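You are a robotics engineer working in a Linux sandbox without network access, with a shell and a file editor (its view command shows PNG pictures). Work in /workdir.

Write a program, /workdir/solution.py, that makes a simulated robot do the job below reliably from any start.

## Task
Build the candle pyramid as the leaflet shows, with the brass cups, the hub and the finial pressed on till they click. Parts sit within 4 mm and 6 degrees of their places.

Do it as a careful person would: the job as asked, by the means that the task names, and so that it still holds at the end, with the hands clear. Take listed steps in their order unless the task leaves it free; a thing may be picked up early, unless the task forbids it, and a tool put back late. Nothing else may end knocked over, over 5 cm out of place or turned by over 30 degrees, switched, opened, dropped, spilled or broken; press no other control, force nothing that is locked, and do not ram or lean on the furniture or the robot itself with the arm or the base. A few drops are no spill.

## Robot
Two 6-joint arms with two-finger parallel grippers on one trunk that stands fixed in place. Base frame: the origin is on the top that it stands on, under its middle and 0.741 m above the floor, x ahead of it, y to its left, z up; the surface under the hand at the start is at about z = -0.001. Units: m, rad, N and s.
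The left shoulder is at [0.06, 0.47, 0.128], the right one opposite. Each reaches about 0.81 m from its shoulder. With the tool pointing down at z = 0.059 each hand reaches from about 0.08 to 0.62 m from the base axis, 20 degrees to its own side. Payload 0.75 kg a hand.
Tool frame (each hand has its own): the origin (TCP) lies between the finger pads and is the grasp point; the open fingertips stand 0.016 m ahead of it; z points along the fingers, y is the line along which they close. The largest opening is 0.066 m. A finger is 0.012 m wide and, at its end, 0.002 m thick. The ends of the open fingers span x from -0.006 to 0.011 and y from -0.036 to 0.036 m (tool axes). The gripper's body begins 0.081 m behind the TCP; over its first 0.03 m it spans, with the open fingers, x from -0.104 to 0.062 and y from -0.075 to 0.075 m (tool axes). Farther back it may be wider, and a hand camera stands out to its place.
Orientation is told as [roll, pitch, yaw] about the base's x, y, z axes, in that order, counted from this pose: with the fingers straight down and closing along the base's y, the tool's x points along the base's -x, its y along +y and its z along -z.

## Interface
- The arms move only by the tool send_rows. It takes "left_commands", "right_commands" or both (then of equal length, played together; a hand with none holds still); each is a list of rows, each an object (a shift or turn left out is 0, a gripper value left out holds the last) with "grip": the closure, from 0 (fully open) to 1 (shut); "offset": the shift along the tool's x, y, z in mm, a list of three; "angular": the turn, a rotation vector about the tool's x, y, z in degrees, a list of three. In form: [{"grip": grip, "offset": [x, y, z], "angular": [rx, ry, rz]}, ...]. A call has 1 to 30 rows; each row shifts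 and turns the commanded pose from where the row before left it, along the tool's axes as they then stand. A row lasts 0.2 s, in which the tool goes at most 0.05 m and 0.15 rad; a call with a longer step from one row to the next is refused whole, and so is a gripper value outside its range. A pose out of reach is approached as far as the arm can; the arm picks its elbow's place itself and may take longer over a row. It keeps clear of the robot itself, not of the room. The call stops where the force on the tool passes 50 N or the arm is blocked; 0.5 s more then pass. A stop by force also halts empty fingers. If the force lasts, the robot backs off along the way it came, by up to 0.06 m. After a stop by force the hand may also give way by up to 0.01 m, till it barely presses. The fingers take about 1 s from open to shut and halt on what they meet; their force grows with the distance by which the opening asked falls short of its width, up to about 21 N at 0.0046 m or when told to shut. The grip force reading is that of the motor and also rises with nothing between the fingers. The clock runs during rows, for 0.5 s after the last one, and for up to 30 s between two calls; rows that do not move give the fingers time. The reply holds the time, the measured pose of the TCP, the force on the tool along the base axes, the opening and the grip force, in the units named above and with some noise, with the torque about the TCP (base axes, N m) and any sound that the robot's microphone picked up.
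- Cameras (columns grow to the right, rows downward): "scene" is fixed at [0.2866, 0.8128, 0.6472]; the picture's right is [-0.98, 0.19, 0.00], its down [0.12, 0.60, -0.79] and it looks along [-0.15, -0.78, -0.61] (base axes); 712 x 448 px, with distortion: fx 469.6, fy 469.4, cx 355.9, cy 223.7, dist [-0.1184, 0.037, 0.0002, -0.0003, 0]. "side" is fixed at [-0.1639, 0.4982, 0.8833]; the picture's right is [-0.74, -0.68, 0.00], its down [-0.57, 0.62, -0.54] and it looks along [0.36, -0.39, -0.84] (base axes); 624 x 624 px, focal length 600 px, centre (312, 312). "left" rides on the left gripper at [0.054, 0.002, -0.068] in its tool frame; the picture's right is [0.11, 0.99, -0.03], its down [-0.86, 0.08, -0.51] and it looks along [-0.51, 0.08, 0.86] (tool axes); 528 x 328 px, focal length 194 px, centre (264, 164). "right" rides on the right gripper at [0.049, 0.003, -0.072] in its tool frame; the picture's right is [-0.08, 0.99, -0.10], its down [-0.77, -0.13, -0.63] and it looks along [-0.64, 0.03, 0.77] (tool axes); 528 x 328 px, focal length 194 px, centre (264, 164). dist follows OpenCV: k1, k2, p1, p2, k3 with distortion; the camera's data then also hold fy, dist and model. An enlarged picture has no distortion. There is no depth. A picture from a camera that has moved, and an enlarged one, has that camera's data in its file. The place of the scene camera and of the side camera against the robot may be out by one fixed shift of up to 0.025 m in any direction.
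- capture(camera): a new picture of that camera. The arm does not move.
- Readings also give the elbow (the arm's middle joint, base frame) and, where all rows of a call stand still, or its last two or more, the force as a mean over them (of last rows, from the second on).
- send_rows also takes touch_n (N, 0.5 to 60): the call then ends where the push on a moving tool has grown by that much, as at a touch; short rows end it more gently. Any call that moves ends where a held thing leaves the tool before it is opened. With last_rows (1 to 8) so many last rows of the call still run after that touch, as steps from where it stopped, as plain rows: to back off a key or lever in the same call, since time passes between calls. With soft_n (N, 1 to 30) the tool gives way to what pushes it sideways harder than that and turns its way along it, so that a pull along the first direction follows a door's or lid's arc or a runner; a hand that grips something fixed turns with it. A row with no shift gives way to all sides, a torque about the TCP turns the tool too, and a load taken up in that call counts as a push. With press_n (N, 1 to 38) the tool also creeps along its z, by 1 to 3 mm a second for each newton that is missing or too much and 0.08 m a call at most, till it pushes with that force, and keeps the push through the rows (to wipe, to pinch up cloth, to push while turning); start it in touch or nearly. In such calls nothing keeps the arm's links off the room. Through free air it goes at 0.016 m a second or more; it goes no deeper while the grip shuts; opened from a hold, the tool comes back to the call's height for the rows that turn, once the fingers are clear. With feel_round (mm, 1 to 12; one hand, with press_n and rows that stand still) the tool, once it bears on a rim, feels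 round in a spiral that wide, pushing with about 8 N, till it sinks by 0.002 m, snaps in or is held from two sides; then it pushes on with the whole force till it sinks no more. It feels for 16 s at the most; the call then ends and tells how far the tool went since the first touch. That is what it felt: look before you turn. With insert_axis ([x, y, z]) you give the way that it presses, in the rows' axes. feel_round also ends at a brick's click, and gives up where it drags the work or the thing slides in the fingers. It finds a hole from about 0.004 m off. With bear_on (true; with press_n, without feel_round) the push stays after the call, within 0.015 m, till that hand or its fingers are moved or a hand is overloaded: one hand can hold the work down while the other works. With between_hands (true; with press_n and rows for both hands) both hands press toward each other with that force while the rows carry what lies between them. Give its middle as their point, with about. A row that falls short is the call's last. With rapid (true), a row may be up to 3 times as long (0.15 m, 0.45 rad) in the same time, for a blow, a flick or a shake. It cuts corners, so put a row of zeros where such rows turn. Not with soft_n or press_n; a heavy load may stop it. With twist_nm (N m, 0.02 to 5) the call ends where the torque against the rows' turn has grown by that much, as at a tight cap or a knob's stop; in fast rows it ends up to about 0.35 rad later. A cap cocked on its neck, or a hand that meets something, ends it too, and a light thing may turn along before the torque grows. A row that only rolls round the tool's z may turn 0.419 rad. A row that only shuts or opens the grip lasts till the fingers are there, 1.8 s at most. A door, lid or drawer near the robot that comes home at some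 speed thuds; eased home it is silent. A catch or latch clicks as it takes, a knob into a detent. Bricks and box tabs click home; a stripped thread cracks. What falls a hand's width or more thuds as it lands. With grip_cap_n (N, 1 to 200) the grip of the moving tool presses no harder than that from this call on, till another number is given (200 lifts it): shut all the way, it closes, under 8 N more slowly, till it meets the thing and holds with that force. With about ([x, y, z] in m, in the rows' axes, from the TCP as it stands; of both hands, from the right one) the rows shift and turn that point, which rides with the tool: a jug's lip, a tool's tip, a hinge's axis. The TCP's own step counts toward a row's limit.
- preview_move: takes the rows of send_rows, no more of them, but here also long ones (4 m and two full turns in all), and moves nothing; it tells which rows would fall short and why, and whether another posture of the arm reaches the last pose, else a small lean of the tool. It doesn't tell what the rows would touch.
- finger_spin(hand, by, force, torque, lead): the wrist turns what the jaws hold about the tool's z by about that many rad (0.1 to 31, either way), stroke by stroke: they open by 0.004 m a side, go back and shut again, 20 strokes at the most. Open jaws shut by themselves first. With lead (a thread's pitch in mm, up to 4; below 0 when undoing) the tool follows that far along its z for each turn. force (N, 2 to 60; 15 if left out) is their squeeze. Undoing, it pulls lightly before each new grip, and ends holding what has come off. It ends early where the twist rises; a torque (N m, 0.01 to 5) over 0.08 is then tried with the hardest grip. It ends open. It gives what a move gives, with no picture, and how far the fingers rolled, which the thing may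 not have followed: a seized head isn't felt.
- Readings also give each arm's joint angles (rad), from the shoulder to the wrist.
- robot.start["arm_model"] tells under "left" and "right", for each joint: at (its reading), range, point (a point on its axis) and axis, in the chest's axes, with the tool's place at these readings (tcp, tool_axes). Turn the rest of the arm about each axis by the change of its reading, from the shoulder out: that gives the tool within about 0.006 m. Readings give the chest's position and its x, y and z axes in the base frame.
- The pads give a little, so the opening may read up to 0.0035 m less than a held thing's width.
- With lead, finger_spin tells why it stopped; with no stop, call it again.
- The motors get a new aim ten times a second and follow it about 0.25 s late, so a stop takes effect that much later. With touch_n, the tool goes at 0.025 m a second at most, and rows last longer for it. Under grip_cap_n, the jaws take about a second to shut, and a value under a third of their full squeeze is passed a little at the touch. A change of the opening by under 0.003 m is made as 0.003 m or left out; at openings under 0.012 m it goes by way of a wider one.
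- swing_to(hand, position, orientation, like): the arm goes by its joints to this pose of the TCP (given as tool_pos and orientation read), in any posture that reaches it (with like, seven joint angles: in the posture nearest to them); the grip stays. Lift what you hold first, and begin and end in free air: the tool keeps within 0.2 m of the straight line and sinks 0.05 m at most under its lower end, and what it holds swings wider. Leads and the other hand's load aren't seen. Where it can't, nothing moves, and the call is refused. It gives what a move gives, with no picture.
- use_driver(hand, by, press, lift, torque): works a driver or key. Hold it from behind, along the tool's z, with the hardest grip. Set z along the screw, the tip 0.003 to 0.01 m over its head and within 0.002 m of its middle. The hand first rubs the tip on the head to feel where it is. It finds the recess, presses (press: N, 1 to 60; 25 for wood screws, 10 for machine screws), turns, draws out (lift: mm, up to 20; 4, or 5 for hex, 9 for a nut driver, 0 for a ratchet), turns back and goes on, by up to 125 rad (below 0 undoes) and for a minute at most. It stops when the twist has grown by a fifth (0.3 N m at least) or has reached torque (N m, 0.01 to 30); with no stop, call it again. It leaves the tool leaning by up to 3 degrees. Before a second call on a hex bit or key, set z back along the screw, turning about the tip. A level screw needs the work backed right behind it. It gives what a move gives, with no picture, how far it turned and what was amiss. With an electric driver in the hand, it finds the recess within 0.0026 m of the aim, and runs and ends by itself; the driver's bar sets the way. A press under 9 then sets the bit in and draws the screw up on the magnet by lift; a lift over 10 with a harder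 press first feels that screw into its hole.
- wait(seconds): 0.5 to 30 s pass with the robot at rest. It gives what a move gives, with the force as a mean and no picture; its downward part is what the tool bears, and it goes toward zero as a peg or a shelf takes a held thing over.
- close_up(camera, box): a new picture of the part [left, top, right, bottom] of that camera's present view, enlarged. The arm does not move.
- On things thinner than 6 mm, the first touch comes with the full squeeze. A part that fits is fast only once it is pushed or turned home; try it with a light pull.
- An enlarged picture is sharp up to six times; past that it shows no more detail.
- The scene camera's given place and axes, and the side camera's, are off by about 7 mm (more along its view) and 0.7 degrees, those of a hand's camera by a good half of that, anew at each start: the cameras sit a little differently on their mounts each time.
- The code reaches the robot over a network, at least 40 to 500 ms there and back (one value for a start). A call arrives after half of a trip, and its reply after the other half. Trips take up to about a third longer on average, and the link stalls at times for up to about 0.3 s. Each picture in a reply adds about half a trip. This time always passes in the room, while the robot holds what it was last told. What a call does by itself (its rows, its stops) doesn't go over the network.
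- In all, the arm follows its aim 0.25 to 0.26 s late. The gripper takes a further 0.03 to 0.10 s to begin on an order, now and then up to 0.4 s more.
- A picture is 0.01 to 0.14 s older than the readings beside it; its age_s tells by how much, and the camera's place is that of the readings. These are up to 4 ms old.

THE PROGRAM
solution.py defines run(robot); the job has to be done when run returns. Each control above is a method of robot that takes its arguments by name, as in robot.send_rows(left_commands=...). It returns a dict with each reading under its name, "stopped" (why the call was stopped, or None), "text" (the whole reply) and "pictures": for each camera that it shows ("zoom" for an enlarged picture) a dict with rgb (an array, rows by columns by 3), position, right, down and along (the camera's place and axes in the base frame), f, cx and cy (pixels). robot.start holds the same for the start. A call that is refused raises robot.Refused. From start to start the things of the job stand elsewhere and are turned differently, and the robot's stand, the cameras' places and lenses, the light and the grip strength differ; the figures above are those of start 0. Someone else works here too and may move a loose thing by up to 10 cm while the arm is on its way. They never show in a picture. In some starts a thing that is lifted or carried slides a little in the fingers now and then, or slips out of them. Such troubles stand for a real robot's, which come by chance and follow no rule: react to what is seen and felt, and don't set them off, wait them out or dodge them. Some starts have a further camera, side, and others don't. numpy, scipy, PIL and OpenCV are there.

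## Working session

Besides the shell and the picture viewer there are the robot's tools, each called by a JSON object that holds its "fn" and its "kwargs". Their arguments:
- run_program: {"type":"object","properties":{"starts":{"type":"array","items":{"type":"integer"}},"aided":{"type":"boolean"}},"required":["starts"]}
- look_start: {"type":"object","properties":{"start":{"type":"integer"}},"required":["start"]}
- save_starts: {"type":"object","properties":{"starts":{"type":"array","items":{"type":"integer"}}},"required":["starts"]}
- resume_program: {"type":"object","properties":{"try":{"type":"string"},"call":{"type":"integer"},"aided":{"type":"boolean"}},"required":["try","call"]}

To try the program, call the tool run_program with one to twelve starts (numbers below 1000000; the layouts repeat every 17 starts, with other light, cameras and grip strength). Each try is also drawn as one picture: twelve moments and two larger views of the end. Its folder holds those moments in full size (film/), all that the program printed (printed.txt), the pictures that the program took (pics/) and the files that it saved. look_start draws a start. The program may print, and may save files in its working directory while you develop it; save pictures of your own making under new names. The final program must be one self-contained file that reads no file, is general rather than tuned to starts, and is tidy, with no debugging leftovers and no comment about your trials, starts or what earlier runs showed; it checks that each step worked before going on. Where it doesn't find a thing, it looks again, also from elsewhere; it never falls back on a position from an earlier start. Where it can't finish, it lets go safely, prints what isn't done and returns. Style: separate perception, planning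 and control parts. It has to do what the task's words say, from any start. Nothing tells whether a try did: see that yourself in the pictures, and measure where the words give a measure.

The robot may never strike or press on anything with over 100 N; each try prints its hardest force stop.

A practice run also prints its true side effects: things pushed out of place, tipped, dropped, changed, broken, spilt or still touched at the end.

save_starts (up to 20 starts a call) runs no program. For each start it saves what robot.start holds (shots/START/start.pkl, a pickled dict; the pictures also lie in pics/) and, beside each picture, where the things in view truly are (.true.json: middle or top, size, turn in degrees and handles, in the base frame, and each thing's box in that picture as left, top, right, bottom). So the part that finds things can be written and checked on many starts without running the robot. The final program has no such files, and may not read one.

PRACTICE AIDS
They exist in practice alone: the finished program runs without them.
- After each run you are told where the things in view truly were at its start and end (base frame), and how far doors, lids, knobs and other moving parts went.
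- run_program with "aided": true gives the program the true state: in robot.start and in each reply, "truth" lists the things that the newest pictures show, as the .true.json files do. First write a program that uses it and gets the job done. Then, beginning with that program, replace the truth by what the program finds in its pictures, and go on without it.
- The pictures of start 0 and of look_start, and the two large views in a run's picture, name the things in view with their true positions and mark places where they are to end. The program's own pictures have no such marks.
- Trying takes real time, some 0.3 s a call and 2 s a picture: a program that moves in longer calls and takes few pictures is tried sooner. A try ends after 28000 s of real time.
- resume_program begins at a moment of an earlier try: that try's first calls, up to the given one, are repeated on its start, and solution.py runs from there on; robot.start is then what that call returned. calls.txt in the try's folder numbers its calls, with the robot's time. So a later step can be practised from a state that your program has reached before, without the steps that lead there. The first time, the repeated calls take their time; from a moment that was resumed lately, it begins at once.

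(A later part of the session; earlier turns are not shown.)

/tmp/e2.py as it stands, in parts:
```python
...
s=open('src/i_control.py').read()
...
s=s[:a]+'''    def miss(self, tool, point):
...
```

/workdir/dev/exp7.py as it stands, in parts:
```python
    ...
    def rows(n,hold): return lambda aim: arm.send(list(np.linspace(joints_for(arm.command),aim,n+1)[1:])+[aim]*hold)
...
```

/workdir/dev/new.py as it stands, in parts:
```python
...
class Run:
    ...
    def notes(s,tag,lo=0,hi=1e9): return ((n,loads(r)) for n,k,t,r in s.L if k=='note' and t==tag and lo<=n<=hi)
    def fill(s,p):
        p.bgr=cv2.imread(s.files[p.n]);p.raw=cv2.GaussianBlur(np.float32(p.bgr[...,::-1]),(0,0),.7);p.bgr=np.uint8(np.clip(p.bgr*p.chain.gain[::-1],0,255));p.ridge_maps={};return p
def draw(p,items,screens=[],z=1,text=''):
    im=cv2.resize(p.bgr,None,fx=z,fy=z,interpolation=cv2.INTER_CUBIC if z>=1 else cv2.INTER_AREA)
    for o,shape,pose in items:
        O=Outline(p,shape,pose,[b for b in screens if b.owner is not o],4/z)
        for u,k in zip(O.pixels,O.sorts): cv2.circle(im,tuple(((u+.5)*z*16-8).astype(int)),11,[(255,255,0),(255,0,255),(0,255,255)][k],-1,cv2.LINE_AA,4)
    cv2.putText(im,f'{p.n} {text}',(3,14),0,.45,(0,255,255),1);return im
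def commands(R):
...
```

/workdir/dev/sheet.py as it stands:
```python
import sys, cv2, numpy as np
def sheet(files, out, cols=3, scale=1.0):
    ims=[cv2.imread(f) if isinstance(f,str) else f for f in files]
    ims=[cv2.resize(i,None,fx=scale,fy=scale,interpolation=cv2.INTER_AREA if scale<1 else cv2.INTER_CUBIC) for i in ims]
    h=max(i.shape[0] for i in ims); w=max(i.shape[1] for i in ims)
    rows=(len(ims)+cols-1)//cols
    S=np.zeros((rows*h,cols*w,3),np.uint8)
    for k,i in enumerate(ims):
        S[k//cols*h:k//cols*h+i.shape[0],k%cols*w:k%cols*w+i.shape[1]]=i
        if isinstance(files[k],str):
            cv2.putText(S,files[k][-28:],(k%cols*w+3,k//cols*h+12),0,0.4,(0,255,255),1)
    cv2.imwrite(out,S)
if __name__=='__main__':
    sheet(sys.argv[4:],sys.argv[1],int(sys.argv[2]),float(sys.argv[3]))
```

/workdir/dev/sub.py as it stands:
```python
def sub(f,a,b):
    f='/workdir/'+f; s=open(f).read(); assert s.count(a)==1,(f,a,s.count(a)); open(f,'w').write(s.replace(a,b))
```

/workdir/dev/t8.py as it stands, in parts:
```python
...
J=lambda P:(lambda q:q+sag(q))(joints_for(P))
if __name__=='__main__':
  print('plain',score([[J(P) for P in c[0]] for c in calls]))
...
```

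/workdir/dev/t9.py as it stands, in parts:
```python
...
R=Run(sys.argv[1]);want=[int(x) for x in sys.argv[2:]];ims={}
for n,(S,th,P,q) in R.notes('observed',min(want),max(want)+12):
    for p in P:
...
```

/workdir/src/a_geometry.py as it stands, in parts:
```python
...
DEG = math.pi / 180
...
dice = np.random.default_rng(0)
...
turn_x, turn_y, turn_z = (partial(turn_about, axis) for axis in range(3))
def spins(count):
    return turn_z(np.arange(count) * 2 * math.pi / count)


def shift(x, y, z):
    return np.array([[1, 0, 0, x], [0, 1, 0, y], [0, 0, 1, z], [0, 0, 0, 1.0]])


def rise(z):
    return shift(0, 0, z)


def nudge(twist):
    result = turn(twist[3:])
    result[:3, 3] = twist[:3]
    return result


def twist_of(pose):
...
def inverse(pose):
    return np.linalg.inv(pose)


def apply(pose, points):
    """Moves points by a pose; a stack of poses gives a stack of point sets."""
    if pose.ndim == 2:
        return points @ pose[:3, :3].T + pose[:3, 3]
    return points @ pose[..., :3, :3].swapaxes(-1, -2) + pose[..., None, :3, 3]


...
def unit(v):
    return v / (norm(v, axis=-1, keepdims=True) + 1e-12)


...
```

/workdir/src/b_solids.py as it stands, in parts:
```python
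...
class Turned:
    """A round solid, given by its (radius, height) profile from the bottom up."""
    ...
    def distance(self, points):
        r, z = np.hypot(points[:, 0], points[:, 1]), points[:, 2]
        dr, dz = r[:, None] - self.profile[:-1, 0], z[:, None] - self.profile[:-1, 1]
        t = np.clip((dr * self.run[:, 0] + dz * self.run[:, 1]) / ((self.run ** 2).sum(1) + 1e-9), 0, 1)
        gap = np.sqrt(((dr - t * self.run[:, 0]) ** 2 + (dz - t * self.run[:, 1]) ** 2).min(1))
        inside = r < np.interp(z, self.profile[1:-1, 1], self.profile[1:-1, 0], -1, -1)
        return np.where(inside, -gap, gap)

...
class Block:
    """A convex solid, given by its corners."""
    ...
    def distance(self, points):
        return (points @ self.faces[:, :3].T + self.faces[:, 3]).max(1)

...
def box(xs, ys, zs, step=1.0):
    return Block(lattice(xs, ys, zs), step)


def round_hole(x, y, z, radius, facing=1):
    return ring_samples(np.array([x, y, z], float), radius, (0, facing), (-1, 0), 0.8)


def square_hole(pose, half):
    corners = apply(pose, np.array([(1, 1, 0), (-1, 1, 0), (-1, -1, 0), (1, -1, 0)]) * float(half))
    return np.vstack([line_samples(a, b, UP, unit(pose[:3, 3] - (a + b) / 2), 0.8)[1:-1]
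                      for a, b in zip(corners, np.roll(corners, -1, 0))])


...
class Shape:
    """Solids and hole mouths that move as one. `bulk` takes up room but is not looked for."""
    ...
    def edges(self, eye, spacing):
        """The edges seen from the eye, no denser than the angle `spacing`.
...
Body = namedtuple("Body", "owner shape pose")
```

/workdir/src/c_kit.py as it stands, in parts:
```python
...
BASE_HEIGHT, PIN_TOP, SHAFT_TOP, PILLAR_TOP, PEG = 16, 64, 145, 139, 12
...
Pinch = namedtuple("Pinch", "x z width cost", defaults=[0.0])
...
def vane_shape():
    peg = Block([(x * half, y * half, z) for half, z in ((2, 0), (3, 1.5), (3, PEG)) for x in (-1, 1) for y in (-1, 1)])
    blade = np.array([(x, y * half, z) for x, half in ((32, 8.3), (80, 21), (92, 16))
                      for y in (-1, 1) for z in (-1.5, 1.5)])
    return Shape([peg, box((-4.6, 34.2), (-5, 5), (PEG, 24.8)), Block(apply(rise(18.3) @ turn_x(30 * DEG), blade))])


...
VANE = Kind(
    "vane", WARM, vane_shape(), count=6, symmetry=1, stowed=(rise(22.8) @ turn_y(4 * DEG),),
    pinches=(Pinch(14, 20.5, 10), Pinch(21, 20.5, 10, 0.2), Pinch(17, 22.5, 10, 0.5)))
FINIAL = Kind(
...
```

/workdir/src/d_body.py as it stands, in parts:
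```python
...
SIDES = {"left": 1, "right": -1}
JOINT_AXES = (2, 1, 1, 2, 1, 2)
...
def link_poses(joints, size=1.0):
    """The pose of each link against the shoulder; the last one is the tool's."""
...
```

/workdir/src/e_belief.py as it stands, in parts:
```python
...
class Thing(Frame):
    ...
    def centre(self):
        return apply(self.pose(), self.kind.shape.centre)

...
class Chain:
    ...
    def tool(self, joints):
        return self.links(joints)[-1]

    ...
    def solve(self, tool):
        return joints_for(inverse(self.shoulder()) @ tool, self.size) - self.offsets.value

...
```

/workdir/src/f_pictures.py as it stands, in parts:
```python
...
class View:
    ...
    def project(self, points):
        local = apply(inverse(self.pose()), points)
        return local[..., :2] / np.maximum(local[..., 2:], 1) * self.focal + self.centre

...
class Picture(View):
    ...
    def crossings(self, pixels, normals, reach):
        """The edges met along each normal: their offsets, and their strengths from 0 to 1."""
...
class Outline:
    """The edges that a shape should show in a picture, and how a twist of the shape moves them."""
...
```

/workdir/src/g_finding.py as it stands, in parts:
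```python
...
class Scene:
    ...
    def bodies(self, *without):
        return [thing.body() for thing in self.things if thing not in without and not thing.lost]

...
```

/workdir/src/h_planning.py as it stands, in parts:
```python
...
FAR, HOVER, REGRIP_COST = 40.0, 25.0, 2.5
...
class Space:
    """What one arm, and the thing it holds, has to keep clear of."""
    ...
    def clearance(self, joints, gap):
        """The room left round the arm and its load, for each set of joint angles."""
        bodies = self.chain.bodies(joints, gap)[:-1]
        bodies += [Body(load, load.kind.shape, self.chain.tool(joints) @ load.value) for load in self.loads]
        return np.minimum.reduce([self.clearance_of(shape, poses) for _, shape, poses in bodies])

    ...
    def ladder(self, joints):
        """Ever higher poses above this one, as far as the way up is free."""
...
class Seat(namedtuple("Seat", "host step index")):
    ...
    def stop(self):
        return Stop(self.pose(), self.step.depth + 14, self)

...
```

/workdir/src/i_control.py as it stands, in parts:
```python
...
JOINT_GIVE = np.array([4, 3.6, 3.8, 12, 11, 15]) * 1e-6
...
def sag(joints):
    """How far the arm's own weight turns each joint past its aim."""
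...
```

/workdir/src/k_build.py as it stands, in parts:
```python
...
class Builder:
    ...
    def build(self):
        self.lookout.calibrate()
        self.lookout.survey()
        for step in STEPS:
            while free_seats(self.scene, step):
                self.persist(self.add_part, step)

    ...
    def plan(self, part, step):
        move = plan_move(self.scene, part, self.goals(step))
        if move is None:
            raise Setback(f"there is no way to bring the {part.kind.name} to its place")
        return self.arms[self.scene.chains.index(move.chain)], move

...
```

View /workdir/view/t6.png

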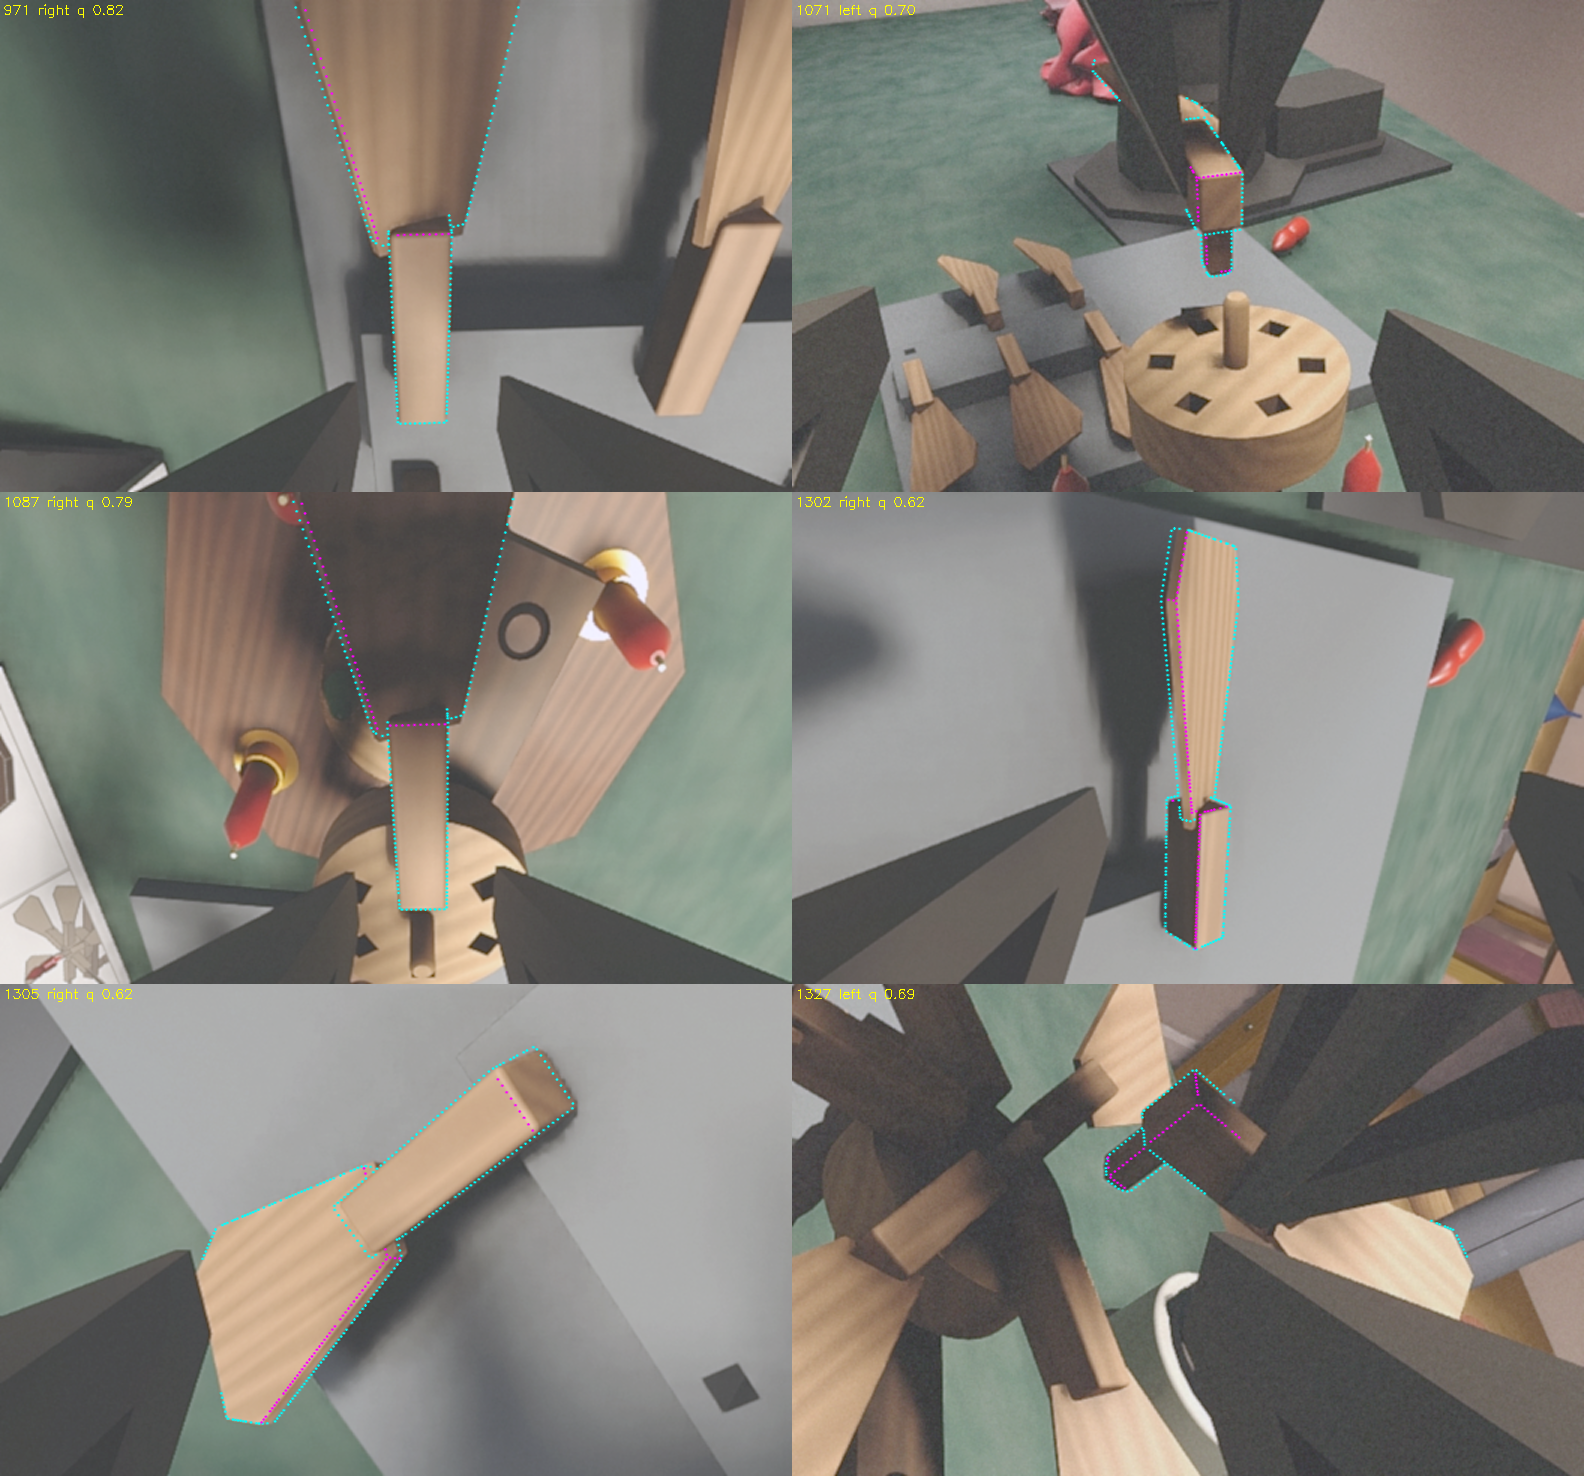

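```bash
cd /workdir/dev && cat > pf3.py <<'E'
from new import *
from scipy.spatial import cKDTree
def gather(runs,name,most=45,minq=.5):
    O=[]
    for r in runs:
        R=Run(r)
        for n,(S,th,P,q) in R.notes('observed'):
            if th.kind.name==name and q>minq:
                O.append((R,th.pose(P[-1].posture),P,[Body(t,t.kind.shape,t.pose(P[-1].posture)) for t in S.things if not t.lost and t is not th]))
    O=[O[i] for i in np.unique(np.linspace(0,len(O)-1,most).astype(int))]
    return [[pose,[R.fill(p) for p in P],B,pose.copy()] for R,pose,P,B in O]
def pts(p,sh,pose,sp):
    seen=inverse(p.pose())@pose;P,N,K=sh.edges(inverse(seen)[:3,3],sp/p.focal);return P,p.project(apply(pose,P)),unit(N@seen[:2,:3].T)
def pfit(build,P0,O,sig={},pri=(.8,1.5)):
    names=list(P0);p=np.array([P0[n] for n in names],float);p0=p.copy();s=np.array([sig.get(n,1.5) for n in names]);N=len(O)
    for L in (8,6,4,4,3,3):
        sh=build(**dict(zip(names,p)));alt=[build(**dict(zip(names,p+.1*e))) for e in np.eye(len(p))];rows=[];offs=[];strs=[];sc=[]
        for i,(pose,P,B,_) in enumerate(O):
            for pic in P:
                o=Outline(pic,sh,pose,B,6)
                if len(o.pixels)<8: continue
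                X,u,n=pts(pic,sh,pose,6);m=cKDTree(u).query(o.pixels)[1];X,u,n=X[m],u[m],n[m]
                d,w=pic.crossings(o.pixels,o.normals,L);J=np.zeros((len(u),6*N+len(p)));J[:,6*i:6*i+6]=o.across
                for j,a in enumerate(alt):
                    X2,u2,n2=pts(pic,a,pose,.5);dd,m=cKDTree(np.c_[X2,3*n2[:,:1]*n2,3*n2[:,1:]**2]).query(np.c_[X,3*n[:,:1]*n,3*n[:,1:]**2]);J[:,6*N+j]=np.where(dd<1.0,((u2[m]-u)*unit(n+n2[m]*np.sign((n*n2[m]).sum(1))[:,None])).sum(1)/.1,0)
                rows.append(J);offs.append(d);strs.append(w);sc.append(np.hypot(.5,.1*o.scales))
        J=np.vstack(rows);D=np.vstack(offs);W=np.vstack(strs);sc=np.concatenate(sc);x=np.zeros(J.shape[1])
        A=np.diag(np.r_[np.tile(1/np.repeat([pri[0],pri[1]*DEG],3),N),1/s]);b=A@np.r_[np.concatenate([twist_of(inverse(o[0])@o[3]) for o in O]),p0-p]
        for sl in np.geomspace(L,L/3,6):
            S=W/(1+((D-(J@x)[:,None])/sl)**2)**2;k=np.arange(len(S)),S.argmax(1);w=S[k]/sc**2/6;d=D[k]
            H=J.T@(w[:,None]*J)+A.T@A;x=np.linalg.solve(H,J.T@(w*d)+A.T@b)
        for i,o in enumerate(O): o[0]=o[0]@nudge(x[6*i:6*i+6])
        p=p+x[6*N:];print(L,round(S[k].mean(),3),p.round(2))
    print({n:'%.2f+-%.2f'%(v,e) for n,v,e in zip(names,p,np.sqrt(np.diag(inverse(H)))[6*N:])})
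    print('mean pose change',np.mean([twist_of(inverse(o[3])@o[0]) for o in O],0)*np.repeat([1,57.3],3))
    sh=build(**dict(zip(names,p)));ims=[]
    for pose,P,B,_ in [O[i] for i in dice.permutation(N)[:6]]:
        P[0].bgr=np.uint8(255*(P[0].bgr/255)**.6);ims.append(draw(P[0],[Body(0,sh,pose)],B,1))
    sheet(ims,'/workdir/view/t6.png',3,1)
def vane(x0,x1,w,top,bot,r0,h0,r1,h1,r2,h2,t,zc,pitch,peg):
    pg = Block([(x * half, y * half, z) for half, z in ((peg-1, 0), (peg, 1.5), (peg, PEG)) for x in (-1, 1) for y in (-1, 1)])
    blade = np.array([(x, y * half, z) for x, half in ((r0, h0), (r1, h1), (r2, h2)) for y in (-1, 1) for z in (-t, t)])
    return Shape([pg, box((x0, x1), (-w, w), (bot, top)), Block(apply(rise(zc) @ turn_x(pitch * DEG), blade))])
if __name__=='__main__':
    O=gather(['020_start24'],'vane',50)
    pfit(vane,dict(x0=-4.6,x1=34.2,w=5,top=24.8,bot=12,r0=32,h0=8.3,r1=80,h1=21,r2=92,h2=16,t=1.5,zc=18.3,pitch=30,peg=3),O,dict(pitch=5,bot=.1))
E
time python pf3.py
```

```text
8 0.799 [-4.67 33.99  4.86 24.49 12.32 30.19  8.   80.3  21.02 92.39 16.07  0.96 18.92 28.24  3.02]
6 0.776 [-4.66 34.04  4.88 24.49 12.34 30.24  8.01 80.37 21.05 92.38 16.02  0.99 18.9  28.42  3.02]
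4 0.721 [-4.64 34.06  4.89 24.46 12.31 30.3   8.03 80.37 21.03 92.37 16.03  1.   18.87 28.45  3.02]
4 0.723 [-4.65 34.07  4.89 24.46 12.32 30.27  8.03 80.34 21.04 92.36 16.04  1.   18.87 28.41  3.03]
3 0.674 [-4.64 34.08  4.9  24.43 12.29 30.32  8.04 80.35 21.03 92.34 16.04  1.01 18.83 28.46  3.03]
3 0.676 [-4.64 34.11  4.91 24.43 12.3  30.31  8.03 80.4  21.04 92.36 16.02  1.01 18.84 28.45  3.03]
{'x0': '-4.64+-0.07', 'x1': '34.11+-0.09', 'w': '4.91+-0.01', 'top': '24.43+-0.08', 'bot': '12.30+-0.07', 'r0': '30.31+-0.11', 'h0': '8.03+-0.03', 'r1': '80.40+-0.14', 'h1': '21.04+-0.04', 'r2': '92.36+-0.09', 'h2': '16.02+-0.08', 't': '1.01+-0.02', 'zc': '18.84+-0.09', 'pitch': '28.45+-0.16', 'peg': '3.03+-0.04'}
mean pose change [-0.15  0.18  0.25  0.56  0.46 -0.04]
real	0m7.537s
user	0m8.653s
sys	0m0.332s
```

View /workdir/view/t6.png

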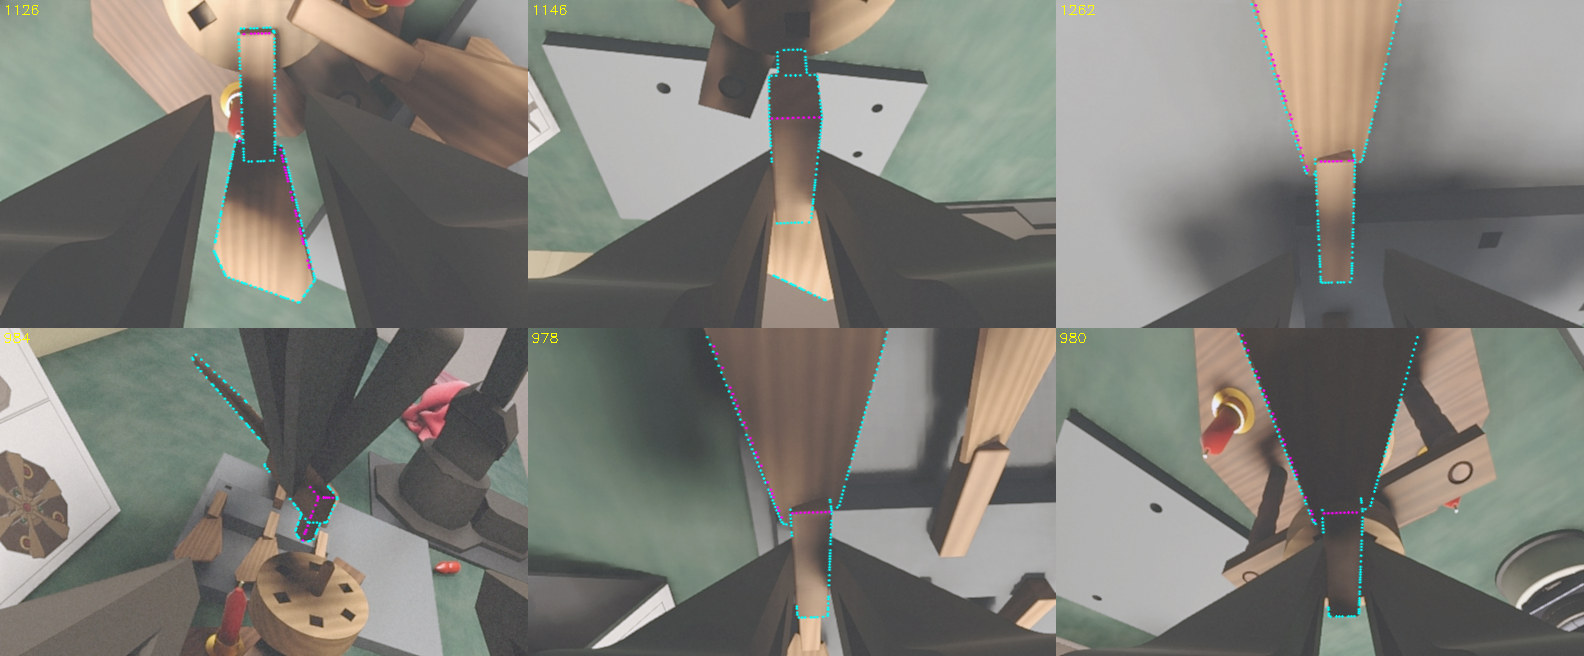

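```bash
cd /workdir/dev && cat > pf4.py <<'E'
from pf3 import *
import shutil
def go(name,build,P,runs,sig={},**k):
    print(name);O=gather(runs,name,40);pfit(build,P,O,sig,**k);shutil.copy('/workdir/view/t6.png','/workdir/view/%s.png'%name)
A=['020_start24','015_start24','015_start22']
go('vane',vane,dict(x0=-4.6,x1=34,w=4.9,top=24.1,bot=12,r0=30,h0=8,r1=80,h1=21,r2=92,h2=16,t=1,zc=18.4,pitch=28.3,peg=3),A[:1],dict(pitch=5,bot=.02,r1=.05),pri=(2,3))
def hub(r,h,pr,top,hr,hh): return Shape([Turned([(r, 0), (r, h), (pr, h), (pr, top - 1), (pr-.7, top)])],[square_hole(pose, hh) for pose in spins(6) @ shift(hr, 0, h)])
go('hub',hub,dict(r=27,h=18,pr=3,top=36,hr=18,hh=3.2),A[:1])
def fin(r0,z1,r2,z2,r3,z3,r4,z4,z5): return Shape([Turned([(r0, 0), (r0, z1), (r2, z2), (r3, z3), (r4, z4), (0.1, z5)], 0.7)], [round_hole(0, 0, 0, 4.5, -1)])
go('finial',fin,dict(r0=8.5,z1=16,r2=6.5,z2=20,r3=9,z3=27,r4=7.5,z4=34,z5=47),A[:1],pri=(1.5,3))
def cup(rp,z1,r1,rd,z2,z3,rt,top,ri): return Shape([Turned([(rp-1.1, 0), (rp, 1.5), (rp, z1), (r1, z1), (rd, z2), (rd, z3), (rt, z3), (rt, top)], 0.7)],[round_hole(0, 0, top, ri)])
go('cup',cup,dict(rp=4,z1=9,r1=11,rd=15,z2=12,z3=13,rt=9.85,top=27,ri=8.5),A)
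E
python pf4.py | grep -v '^[468] ' ; python -c "
import cv2,numpy as np
cv2.imwrite('/workdir/view/t6.png',np.vstack([cv2.imread('/workdir/view/%s.png'%n)[:h] for n,h in(('hub',328),('finial',656))]))"
```

```text
vane
3 0.687 [-4.73 33.99  4.9  24.08 12.01 30.1   8.01 80.02 21.   92.25 16.14  1.01 18.54 27.87  3.02]
3 0.686 [-4.73 34.    4.9  24.07 12.01 30.1   8.01 80.02 21.01 92.26 16.1   1.   18.56 27.91  3.02]
{'x0': '-4.73+-0.11', 'x1': '34.00+-0.12', 'w': '4.90+-0.02', 'top': '24.07+-0.07', 'bot': '12.01+-0.02', 'r0': '30.10+-0.15', 'h0': '8.01+-0.04', 'r1': '80.02+-0.05', 'h1': '21.01+-0.04', 'r2': '92.26+-0.12', 'h2': '16.10+-0.08', 't': '1.00+-0.02', 'zc': '18.56+-0.08', 'pitch': '27.91+-0.21', 'peg': '3.02+-0.04'}
mean pose change [-0.23  0.31  0.83  0.88  0.81 -0.06]
hub
3 0.7 [27.   17.8   2.95 35.73 18.05  3.2 ]
3 0.7 [27.   17.8   2.95 35.73 18.05  3.2 ]
{'r': '27.00+-0.02', 'h': '17.80+-0.08', 'pr': '2.95+-0.02', 'top': '35.73+-0.11', 'hr': '18.05+-0.03', 'hh': '3.20+-0.02'}
mean pose change [-0.08  0.01  0.13  0.01 -0.02 -0.08]
finial
3 0.69 [ 8.52 16.01  6.58 20.13  9.04 27.03  7.49 34.27 47.1 ]
3 0.695 [ 8.52 16.02  6.58 20.13  9.04 27.03  7.49 34.28 47.1 ]
{'r0': '8.52+-0.01', 'z1': '16.02+-0.14', 'r2': '6.58+-0.05', 'z2': '20.13+-0.08', 'r3': '9.04+-0.03', 'z3': '27.03+-0.11', 'r4': '7.49+-0.07', 'z4': '34.28+-0.16', 'z5': '47.10+-0.08'}
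mean pose change [ 0.13 -0.02 -0.12 -0.04 -0.09  0.  ]
cup
3 0.658 [ 3.96  8.97 10.71 15.   12.03 13.04  9.81 27.05  8.51]
3 0.656 [ 3.98  8.97 11.01 15.   12.02 13.03  9.81 27.04  8.51]
{'rp': '3.98+-0.09', 'z1': '8.97+-0.13', 'r1': '11.01+-0.48', 'rd': '15.00+-0.01', 'z2': '12.02+-0.09', 'z3': '13.03+-0.09', 'rt': '9.81+-0.01', 'top': '27.04+-0.09', 'ri': '8.51+-0.01'}
mean pose change [-0.02  0.02 -0.    0.05  0.02 -0.  ]
```

View /workdir/view/t6.png

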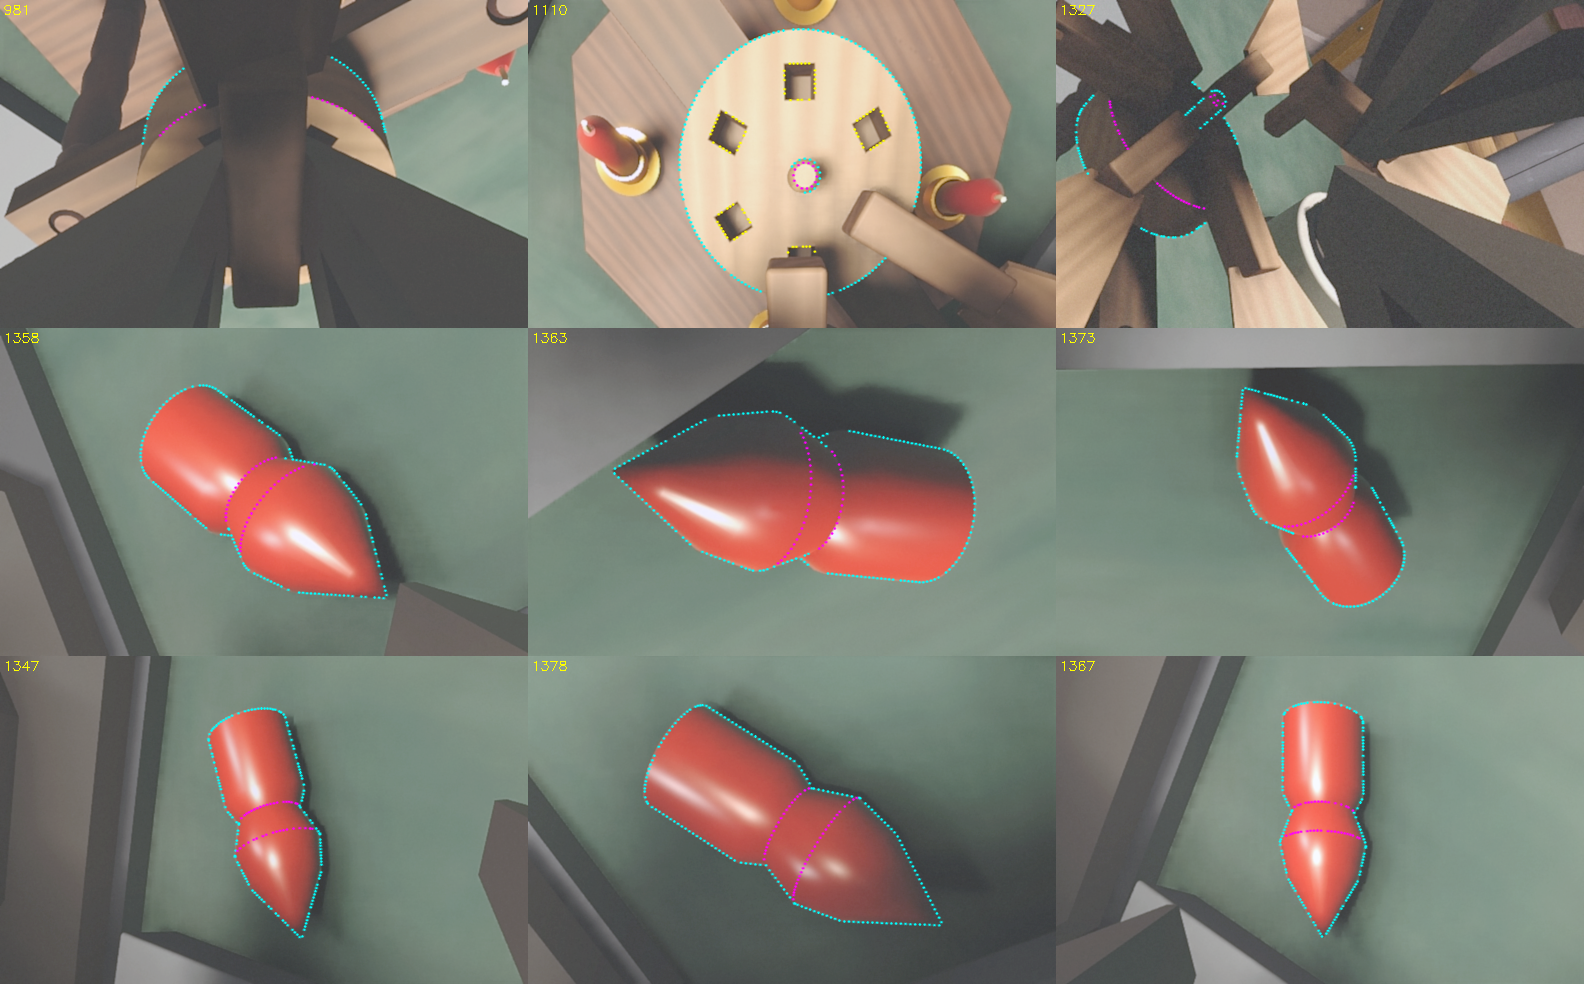

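```bash
cd /workdir/dev && python - <<'E'
from sub import sub
import os;os.chdir('/workdir')
sub('src/c_kit.py',"((32, 8.3), (80, 21), (92, 16))","((30, 8), (80, 21), (92.2, 16))")
sub('src/c_kit.py',"for z in (-1.5, 1.5)])","for z in (-1, 1)])")
sub('src/c_kit.py',"box((-4.6, 34.2), (-5, 5), (PEG, 24.8)), Block(apply(rise(18.3) @ turn_x(30 * DEG), blade))","box((-4.7, 34), (-4.9, 4.9), (PEG, 24)), Block(apply(rise(18.5) @ turn_x(28 * DEG), blade))")
sub('src/c_kit.py',"rise(22.8) @","rise(23.3) @")
sub('src/c_kit.py',"Pinch(14, 20.5, 10), Pinch(21, 20.5, 10, 0.2), Pinch(17, 22.5, 10, 0.5)","Pinch(14, 20, 10), Pinch(21, 20, 10, 0.2), Pinch(17, 22, 10, 0.5)")
E
python - <<'E'
from new import *
for name in ('013_start22','013_start23','014_start17','014_start18','014_start19','014_start20','014_start21','014_start25','015_start22','020_start24'):
    R=Run(name);D={h:[] for h in SIDES}
    for n,h,c,m,r in commands(R):
        if not np.isfinite(c+m).all(): continue
        L=np.array(link_poses(m));ax=L[range(6),:3,JOINT_AXES];J=np.hstack([np.cross(ax,L[-1,:3,3]-L[:,:3,3]),ax]).T
        W=np.linalg.solve(J.T,-(c+sag(m)-m)/JOINT_GIVE)
        D[h].append(np.r_[r[h+'_contact_force'],W[:3]])
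    for h in SIDES:
        d=np.array(D[h]);d=d[abs(d[:,3:]).max(1)<60];print(name,h,len(d),'Fz pct',np.percentile(d[:,2],[2,25,50,75,98]).round(1),'mine',np.percentile(d[:,5],[2,25,50,75,98]).round(1),'corr %.2f slope %.2f'%(np.corrcoef(d[:,2],d[:,5])[0,1],np.polyfit(d[:,5],d[:,2],1)[0]),'sd xy',d[:,:2].std(0).round(1))
E
grep "sink" ../runs/015_start22/debug.txt | sed 's/  */ /g' | head -30
```

```text
013_start22 left 38 Fz pct [-3.8 -1.8  0.3  1.7  3.4] mine [-20.6  -5.8   4.3  11.9  23.6] corr 0.72 slope 0.12 sd xy [2.2 2.4]
013_start22 right 37 Fz pct [-3.2 -1.5  0.6  1.6  2.7] mine [-25.6  -3.8   6.7  10.6  24.1] corr 0.83 slope 0.12 sd xy [1.9 2.9]
013_start23 left 37 Fz pct [-3.4 -1.5  0.   1.6  2.7] mine [-19.6  -6.    3.7   9.4  14.6] corr 0.42 slope 0.08 sd xy [2.  2.8]
013_start23 right 31 Fz pct [-3.9 -1.4 -0.2  1.   2.9] mine [-13.   -0.4   4.8  10.   22.9] corr 0.74 slope 0.15 sd xy [2.  2.5]
014_start17 left 37 Fz pct [-3.  -0.4  1.   1.7  3. ] mine [-29.   -0.1   5.3  10.1  29.9] corr 0.71 slope 0.08 sd xy [1.8 2. ]
014_start17 right 38 Fz pct [-2.3 -0.9  0.8  1.4  2.1] mine [-14.    0.8   7.1  11.7  18.2] corr 0.59 slope 0.09 sd xy [1.7 2.6]
014_start18 left 33 Fz pct [-3.3 -1.5  0.6  1.6  2.4] mine [-23.5  -6.4   0.9   7.4  13.3] corr 0.66 slope 0.11 sd xy [1.7 2.4]
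014_start18 right 35 Fz pct [-3.8 -1.4  0.5  1.4  2.5] mine [-23.   -5.6   6.2   9.8  15.2] corr 0.76 slope 0.12 sd xy [1.6 2.3]
014_start19 left 38 Fz pct [-3.6 -1.5  0.5  1.3  2.4] mine [-21.   -4.2   5.   10.4  20.5] corr 0.80 slope 0.12 sd xy [2.1 2.5]
014_start19 right 33 Fz pct [-3.8 -0.7  0.4  1.3  3.2] mine [-35.3   1.7   5.4  12.1  25.2] corr 0.62 slope 0.08 sd xy [2.5 2.4]
014_start20 left 57 Fz pct [-2.4 -1.4  0.1  1.5  2.9] mine [-21.   -7.    5.1   9.6  16.7] corr 0.80 slope 0.11 sd xy [2.  2.2]
014_start20 right 59 Fz pct [-3.5 -1.2 -0.1  1.2  2.5] mine [-23.3  -4.4   3.1   7.9  15.5] corr 0.87 slope 0.14 sd xy [1.8 2.4]
014_start21 left 48 Fz pct [-3.8 -1.4  0.8  1.5  3.3] mine [-20.8  -2.7   6.4   9.5  40.5] corr 0.61 slope 0.09 sd xy [1.9 2.6]
014_start21 right 47 Fz pct [-2.  -1.   0.6  1.4  2.4] mine [-26.8  -5.4   2.7  10.8  22.7] corr 0.51 slope 0.07 sd xy [1.4 2.9]
014_start25 left 33 Fz pct [-2.6 -1.2  0.4  1.4  2.1] mine [-14.9  -3.4   5.3   7.9  14.6] corr 0.81 slope 0.15 sd xy [1.9 2.7]
014_start25 right 32 Fz pct [-2.6 -1.7  1.   1.5  2.3] mine [-24.7  -4.7   2.9   8.5  19.3] corr 0.84 slope 0.12 sd xy [2.1 2.6]
015_start22 left 205 Fz pct [-2.5 -1.2  0.2  1.4 20.5] mine [-12.3  -1.4   3.1   9.2  27.3] corr 0.60 slope 0.36 sd xy [2.  3.2]
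015_start22 right 63 Fz pct [-3.4 -1.3  0.4  1.4  2.1] mine [-30.3  -1.3   6.1   9.3  18.2] corr 0.77 slope 0.11 sd xy [1.8 2.1]
020_start24 left 350 Fz pct [-2.4 -0.3  0.7  1.7 18.7] mine [-8.6  0.2  6.4 10.3 24.3] corr 0.81 slope 0.54 sd xy [1.3 2.1]
020_start24 right 410 Fz pct [-2.6 -0.1  1.2  3.4 12.9] mine [-13.4   0.9   7.3  11.9  25.4] corr 0.61 slope 0.28 sd xy [1.6 2.6]
 sink 159 left -2.2 z 56.8
 sink 176 left 8.7 z 21.7
 sink 259 left 0.9 z 11.9
 sink 262 left 13.6 z 11.6
```

```bash
cd /workdir/dev && cat pl.py; python - <<'E'
from new import *
R=Run('020_start24')
n,(B,part,step)=next(R.notes('plan',1350,1350))
arm,m=B.plan(part,step);c=arm.chain
print(part.pose().round(2),m.pinch,m.stop.pose.round(1))
g=c.solve(rise(HOVER)@part.pose()@m.hold);S=Space(B.scene,c)
print(g,c.tool(g).round(2));d=S.ladder(g);print(np.array(d),S.clearance(np.array(d),66),S.clearance(np.array(d),31));u=S.ladder(c.joints);print(S.clearance(np.array(u),66))
for _,sh,po in c.bodies(g[None],66)[:-1]:
    P=apply(po[0],sh.skin);print([(i,round(s.distance(apply(S.into[i],P)).min())) for i,s in enumerate(S.shapes) if s.distance(apply(S.into[i],P)).min()<20],len(S.shapes))
print([(t.kind.name,t.centre().round()) for t in B.scene.things if not t.seat])
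E
```

```text
from new import *
import time
for lay in sys.argv[1:]:
    L=loads(open(f'scenes/{lay}.pkl','rb').read());S=L.scene;t0=time.time()
    for t in S.things:t.lost=False;t.pinch=None
    o=[]
    for step in STEPS:
        o.append(step.kind.name.upper()[:4])
        for th in S.of(step.kind):
            for it in range(4):
                seats=free_seats(S,step)
                if step.kind is not VANE:seats=[max(seats,key=lambda s:norm((s.pose()-S.chains[0].shoulder())[:2,3]))]
                m=plan_move(S,th,[s.stop() for s in seats])
                if m is None:o.append('NONE');th.put(seats[0].host,seats[0].pose(),doubt(1,1));th.seat=seats[0];break
                a=th.pose()@m.hold;b=m.stop.pose@m.spin@m.hold
                o.append('%s%d/%d%s'%(m.chain.side[0],angle_between(a[:3,2],-UP)/DEG+.5,angle_between(b[:3,2],-UP)/DEG+.5,'' if m.stop.seat else '>'))
                th.put(m.stop.seat and m.stop.seat.host,m.stop.pose,doubt(1,1));th.seat=m.stop.seat
                if th.seat:break
    print(lay,[int(norm((L.base.pose()-c.shoulder())[:2,3])/c.size) for c in S.chains],'%ds'%(time.time()-t0),*o)
[[   0.01   -0.49    0.87   28.61]
 [   0.01    0.87    0.49 -327.82]
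 [  -1.      0.      0.02    6.98]
 [   0.      0.      0.      1.  ]] Pinch(x=0, z=27.5, width=18, cost=0.0) [[  -0.    -1.     0.   435. ]
 [   0.     0.     1.  -418.5]
 [  -1.     0.     0.     8.5]
 [   0.     0.     0.     1. ]]
[ 1.64 -0.47  2.69  0.03  0.87 -1.98] [[   0.87    0.49    0.01   50.19]
 [   0.49   -0.87    0.01 -315.58]
 [   0.02   -0.     -1.     43.43]
 [   0.      0.      0.      1.  ]]
[[ 1.64 -0.47  2.69  0.03  0.87 -1.98]
 [ 1.64 -0.52  2.66  0.03  0.95 -1.98]
 [ 1.64 -0.58  2.6   0.03  1.07 -1.98]
 [ 1.64 -0.64  2.53  0.03  1.21 -1.98]
 [ 1.64 -0.68  2.41  0.03  1.36 -1.98]
 [ 1.64 -0.7   2.29  0.03  1.5  -1.99]
 [ 1.63 -0.69  2.12  0.03  1.67 -1.99]
 [ 1.63 -0.66  1.93  0.03  1.82 -1.99]] [1.98 1.98 1.98 1.98 1.98 1.98 1.98 1.98] [1.98 1.98 1.98 1.98 1.98 1.98 1.98 1.98]
[19.54 34.54 40.   40.   40.   40.   40.   40.  ]
[(3, 11), (24, 16), (25, 16)] 36
[(30, 6)] 36
[(24, 20), (30, 6)] 36
[(30, 20)] 36
[('base', array([285.,   5.,  32.])), ('leaflet', array([547., -19., 132.])), ('candle tray', array([341., 252.,   8.])), ('vane tray', array([ 229., -245.,   17.])), ('finial', array([  49., -316.,    7.]))]
```

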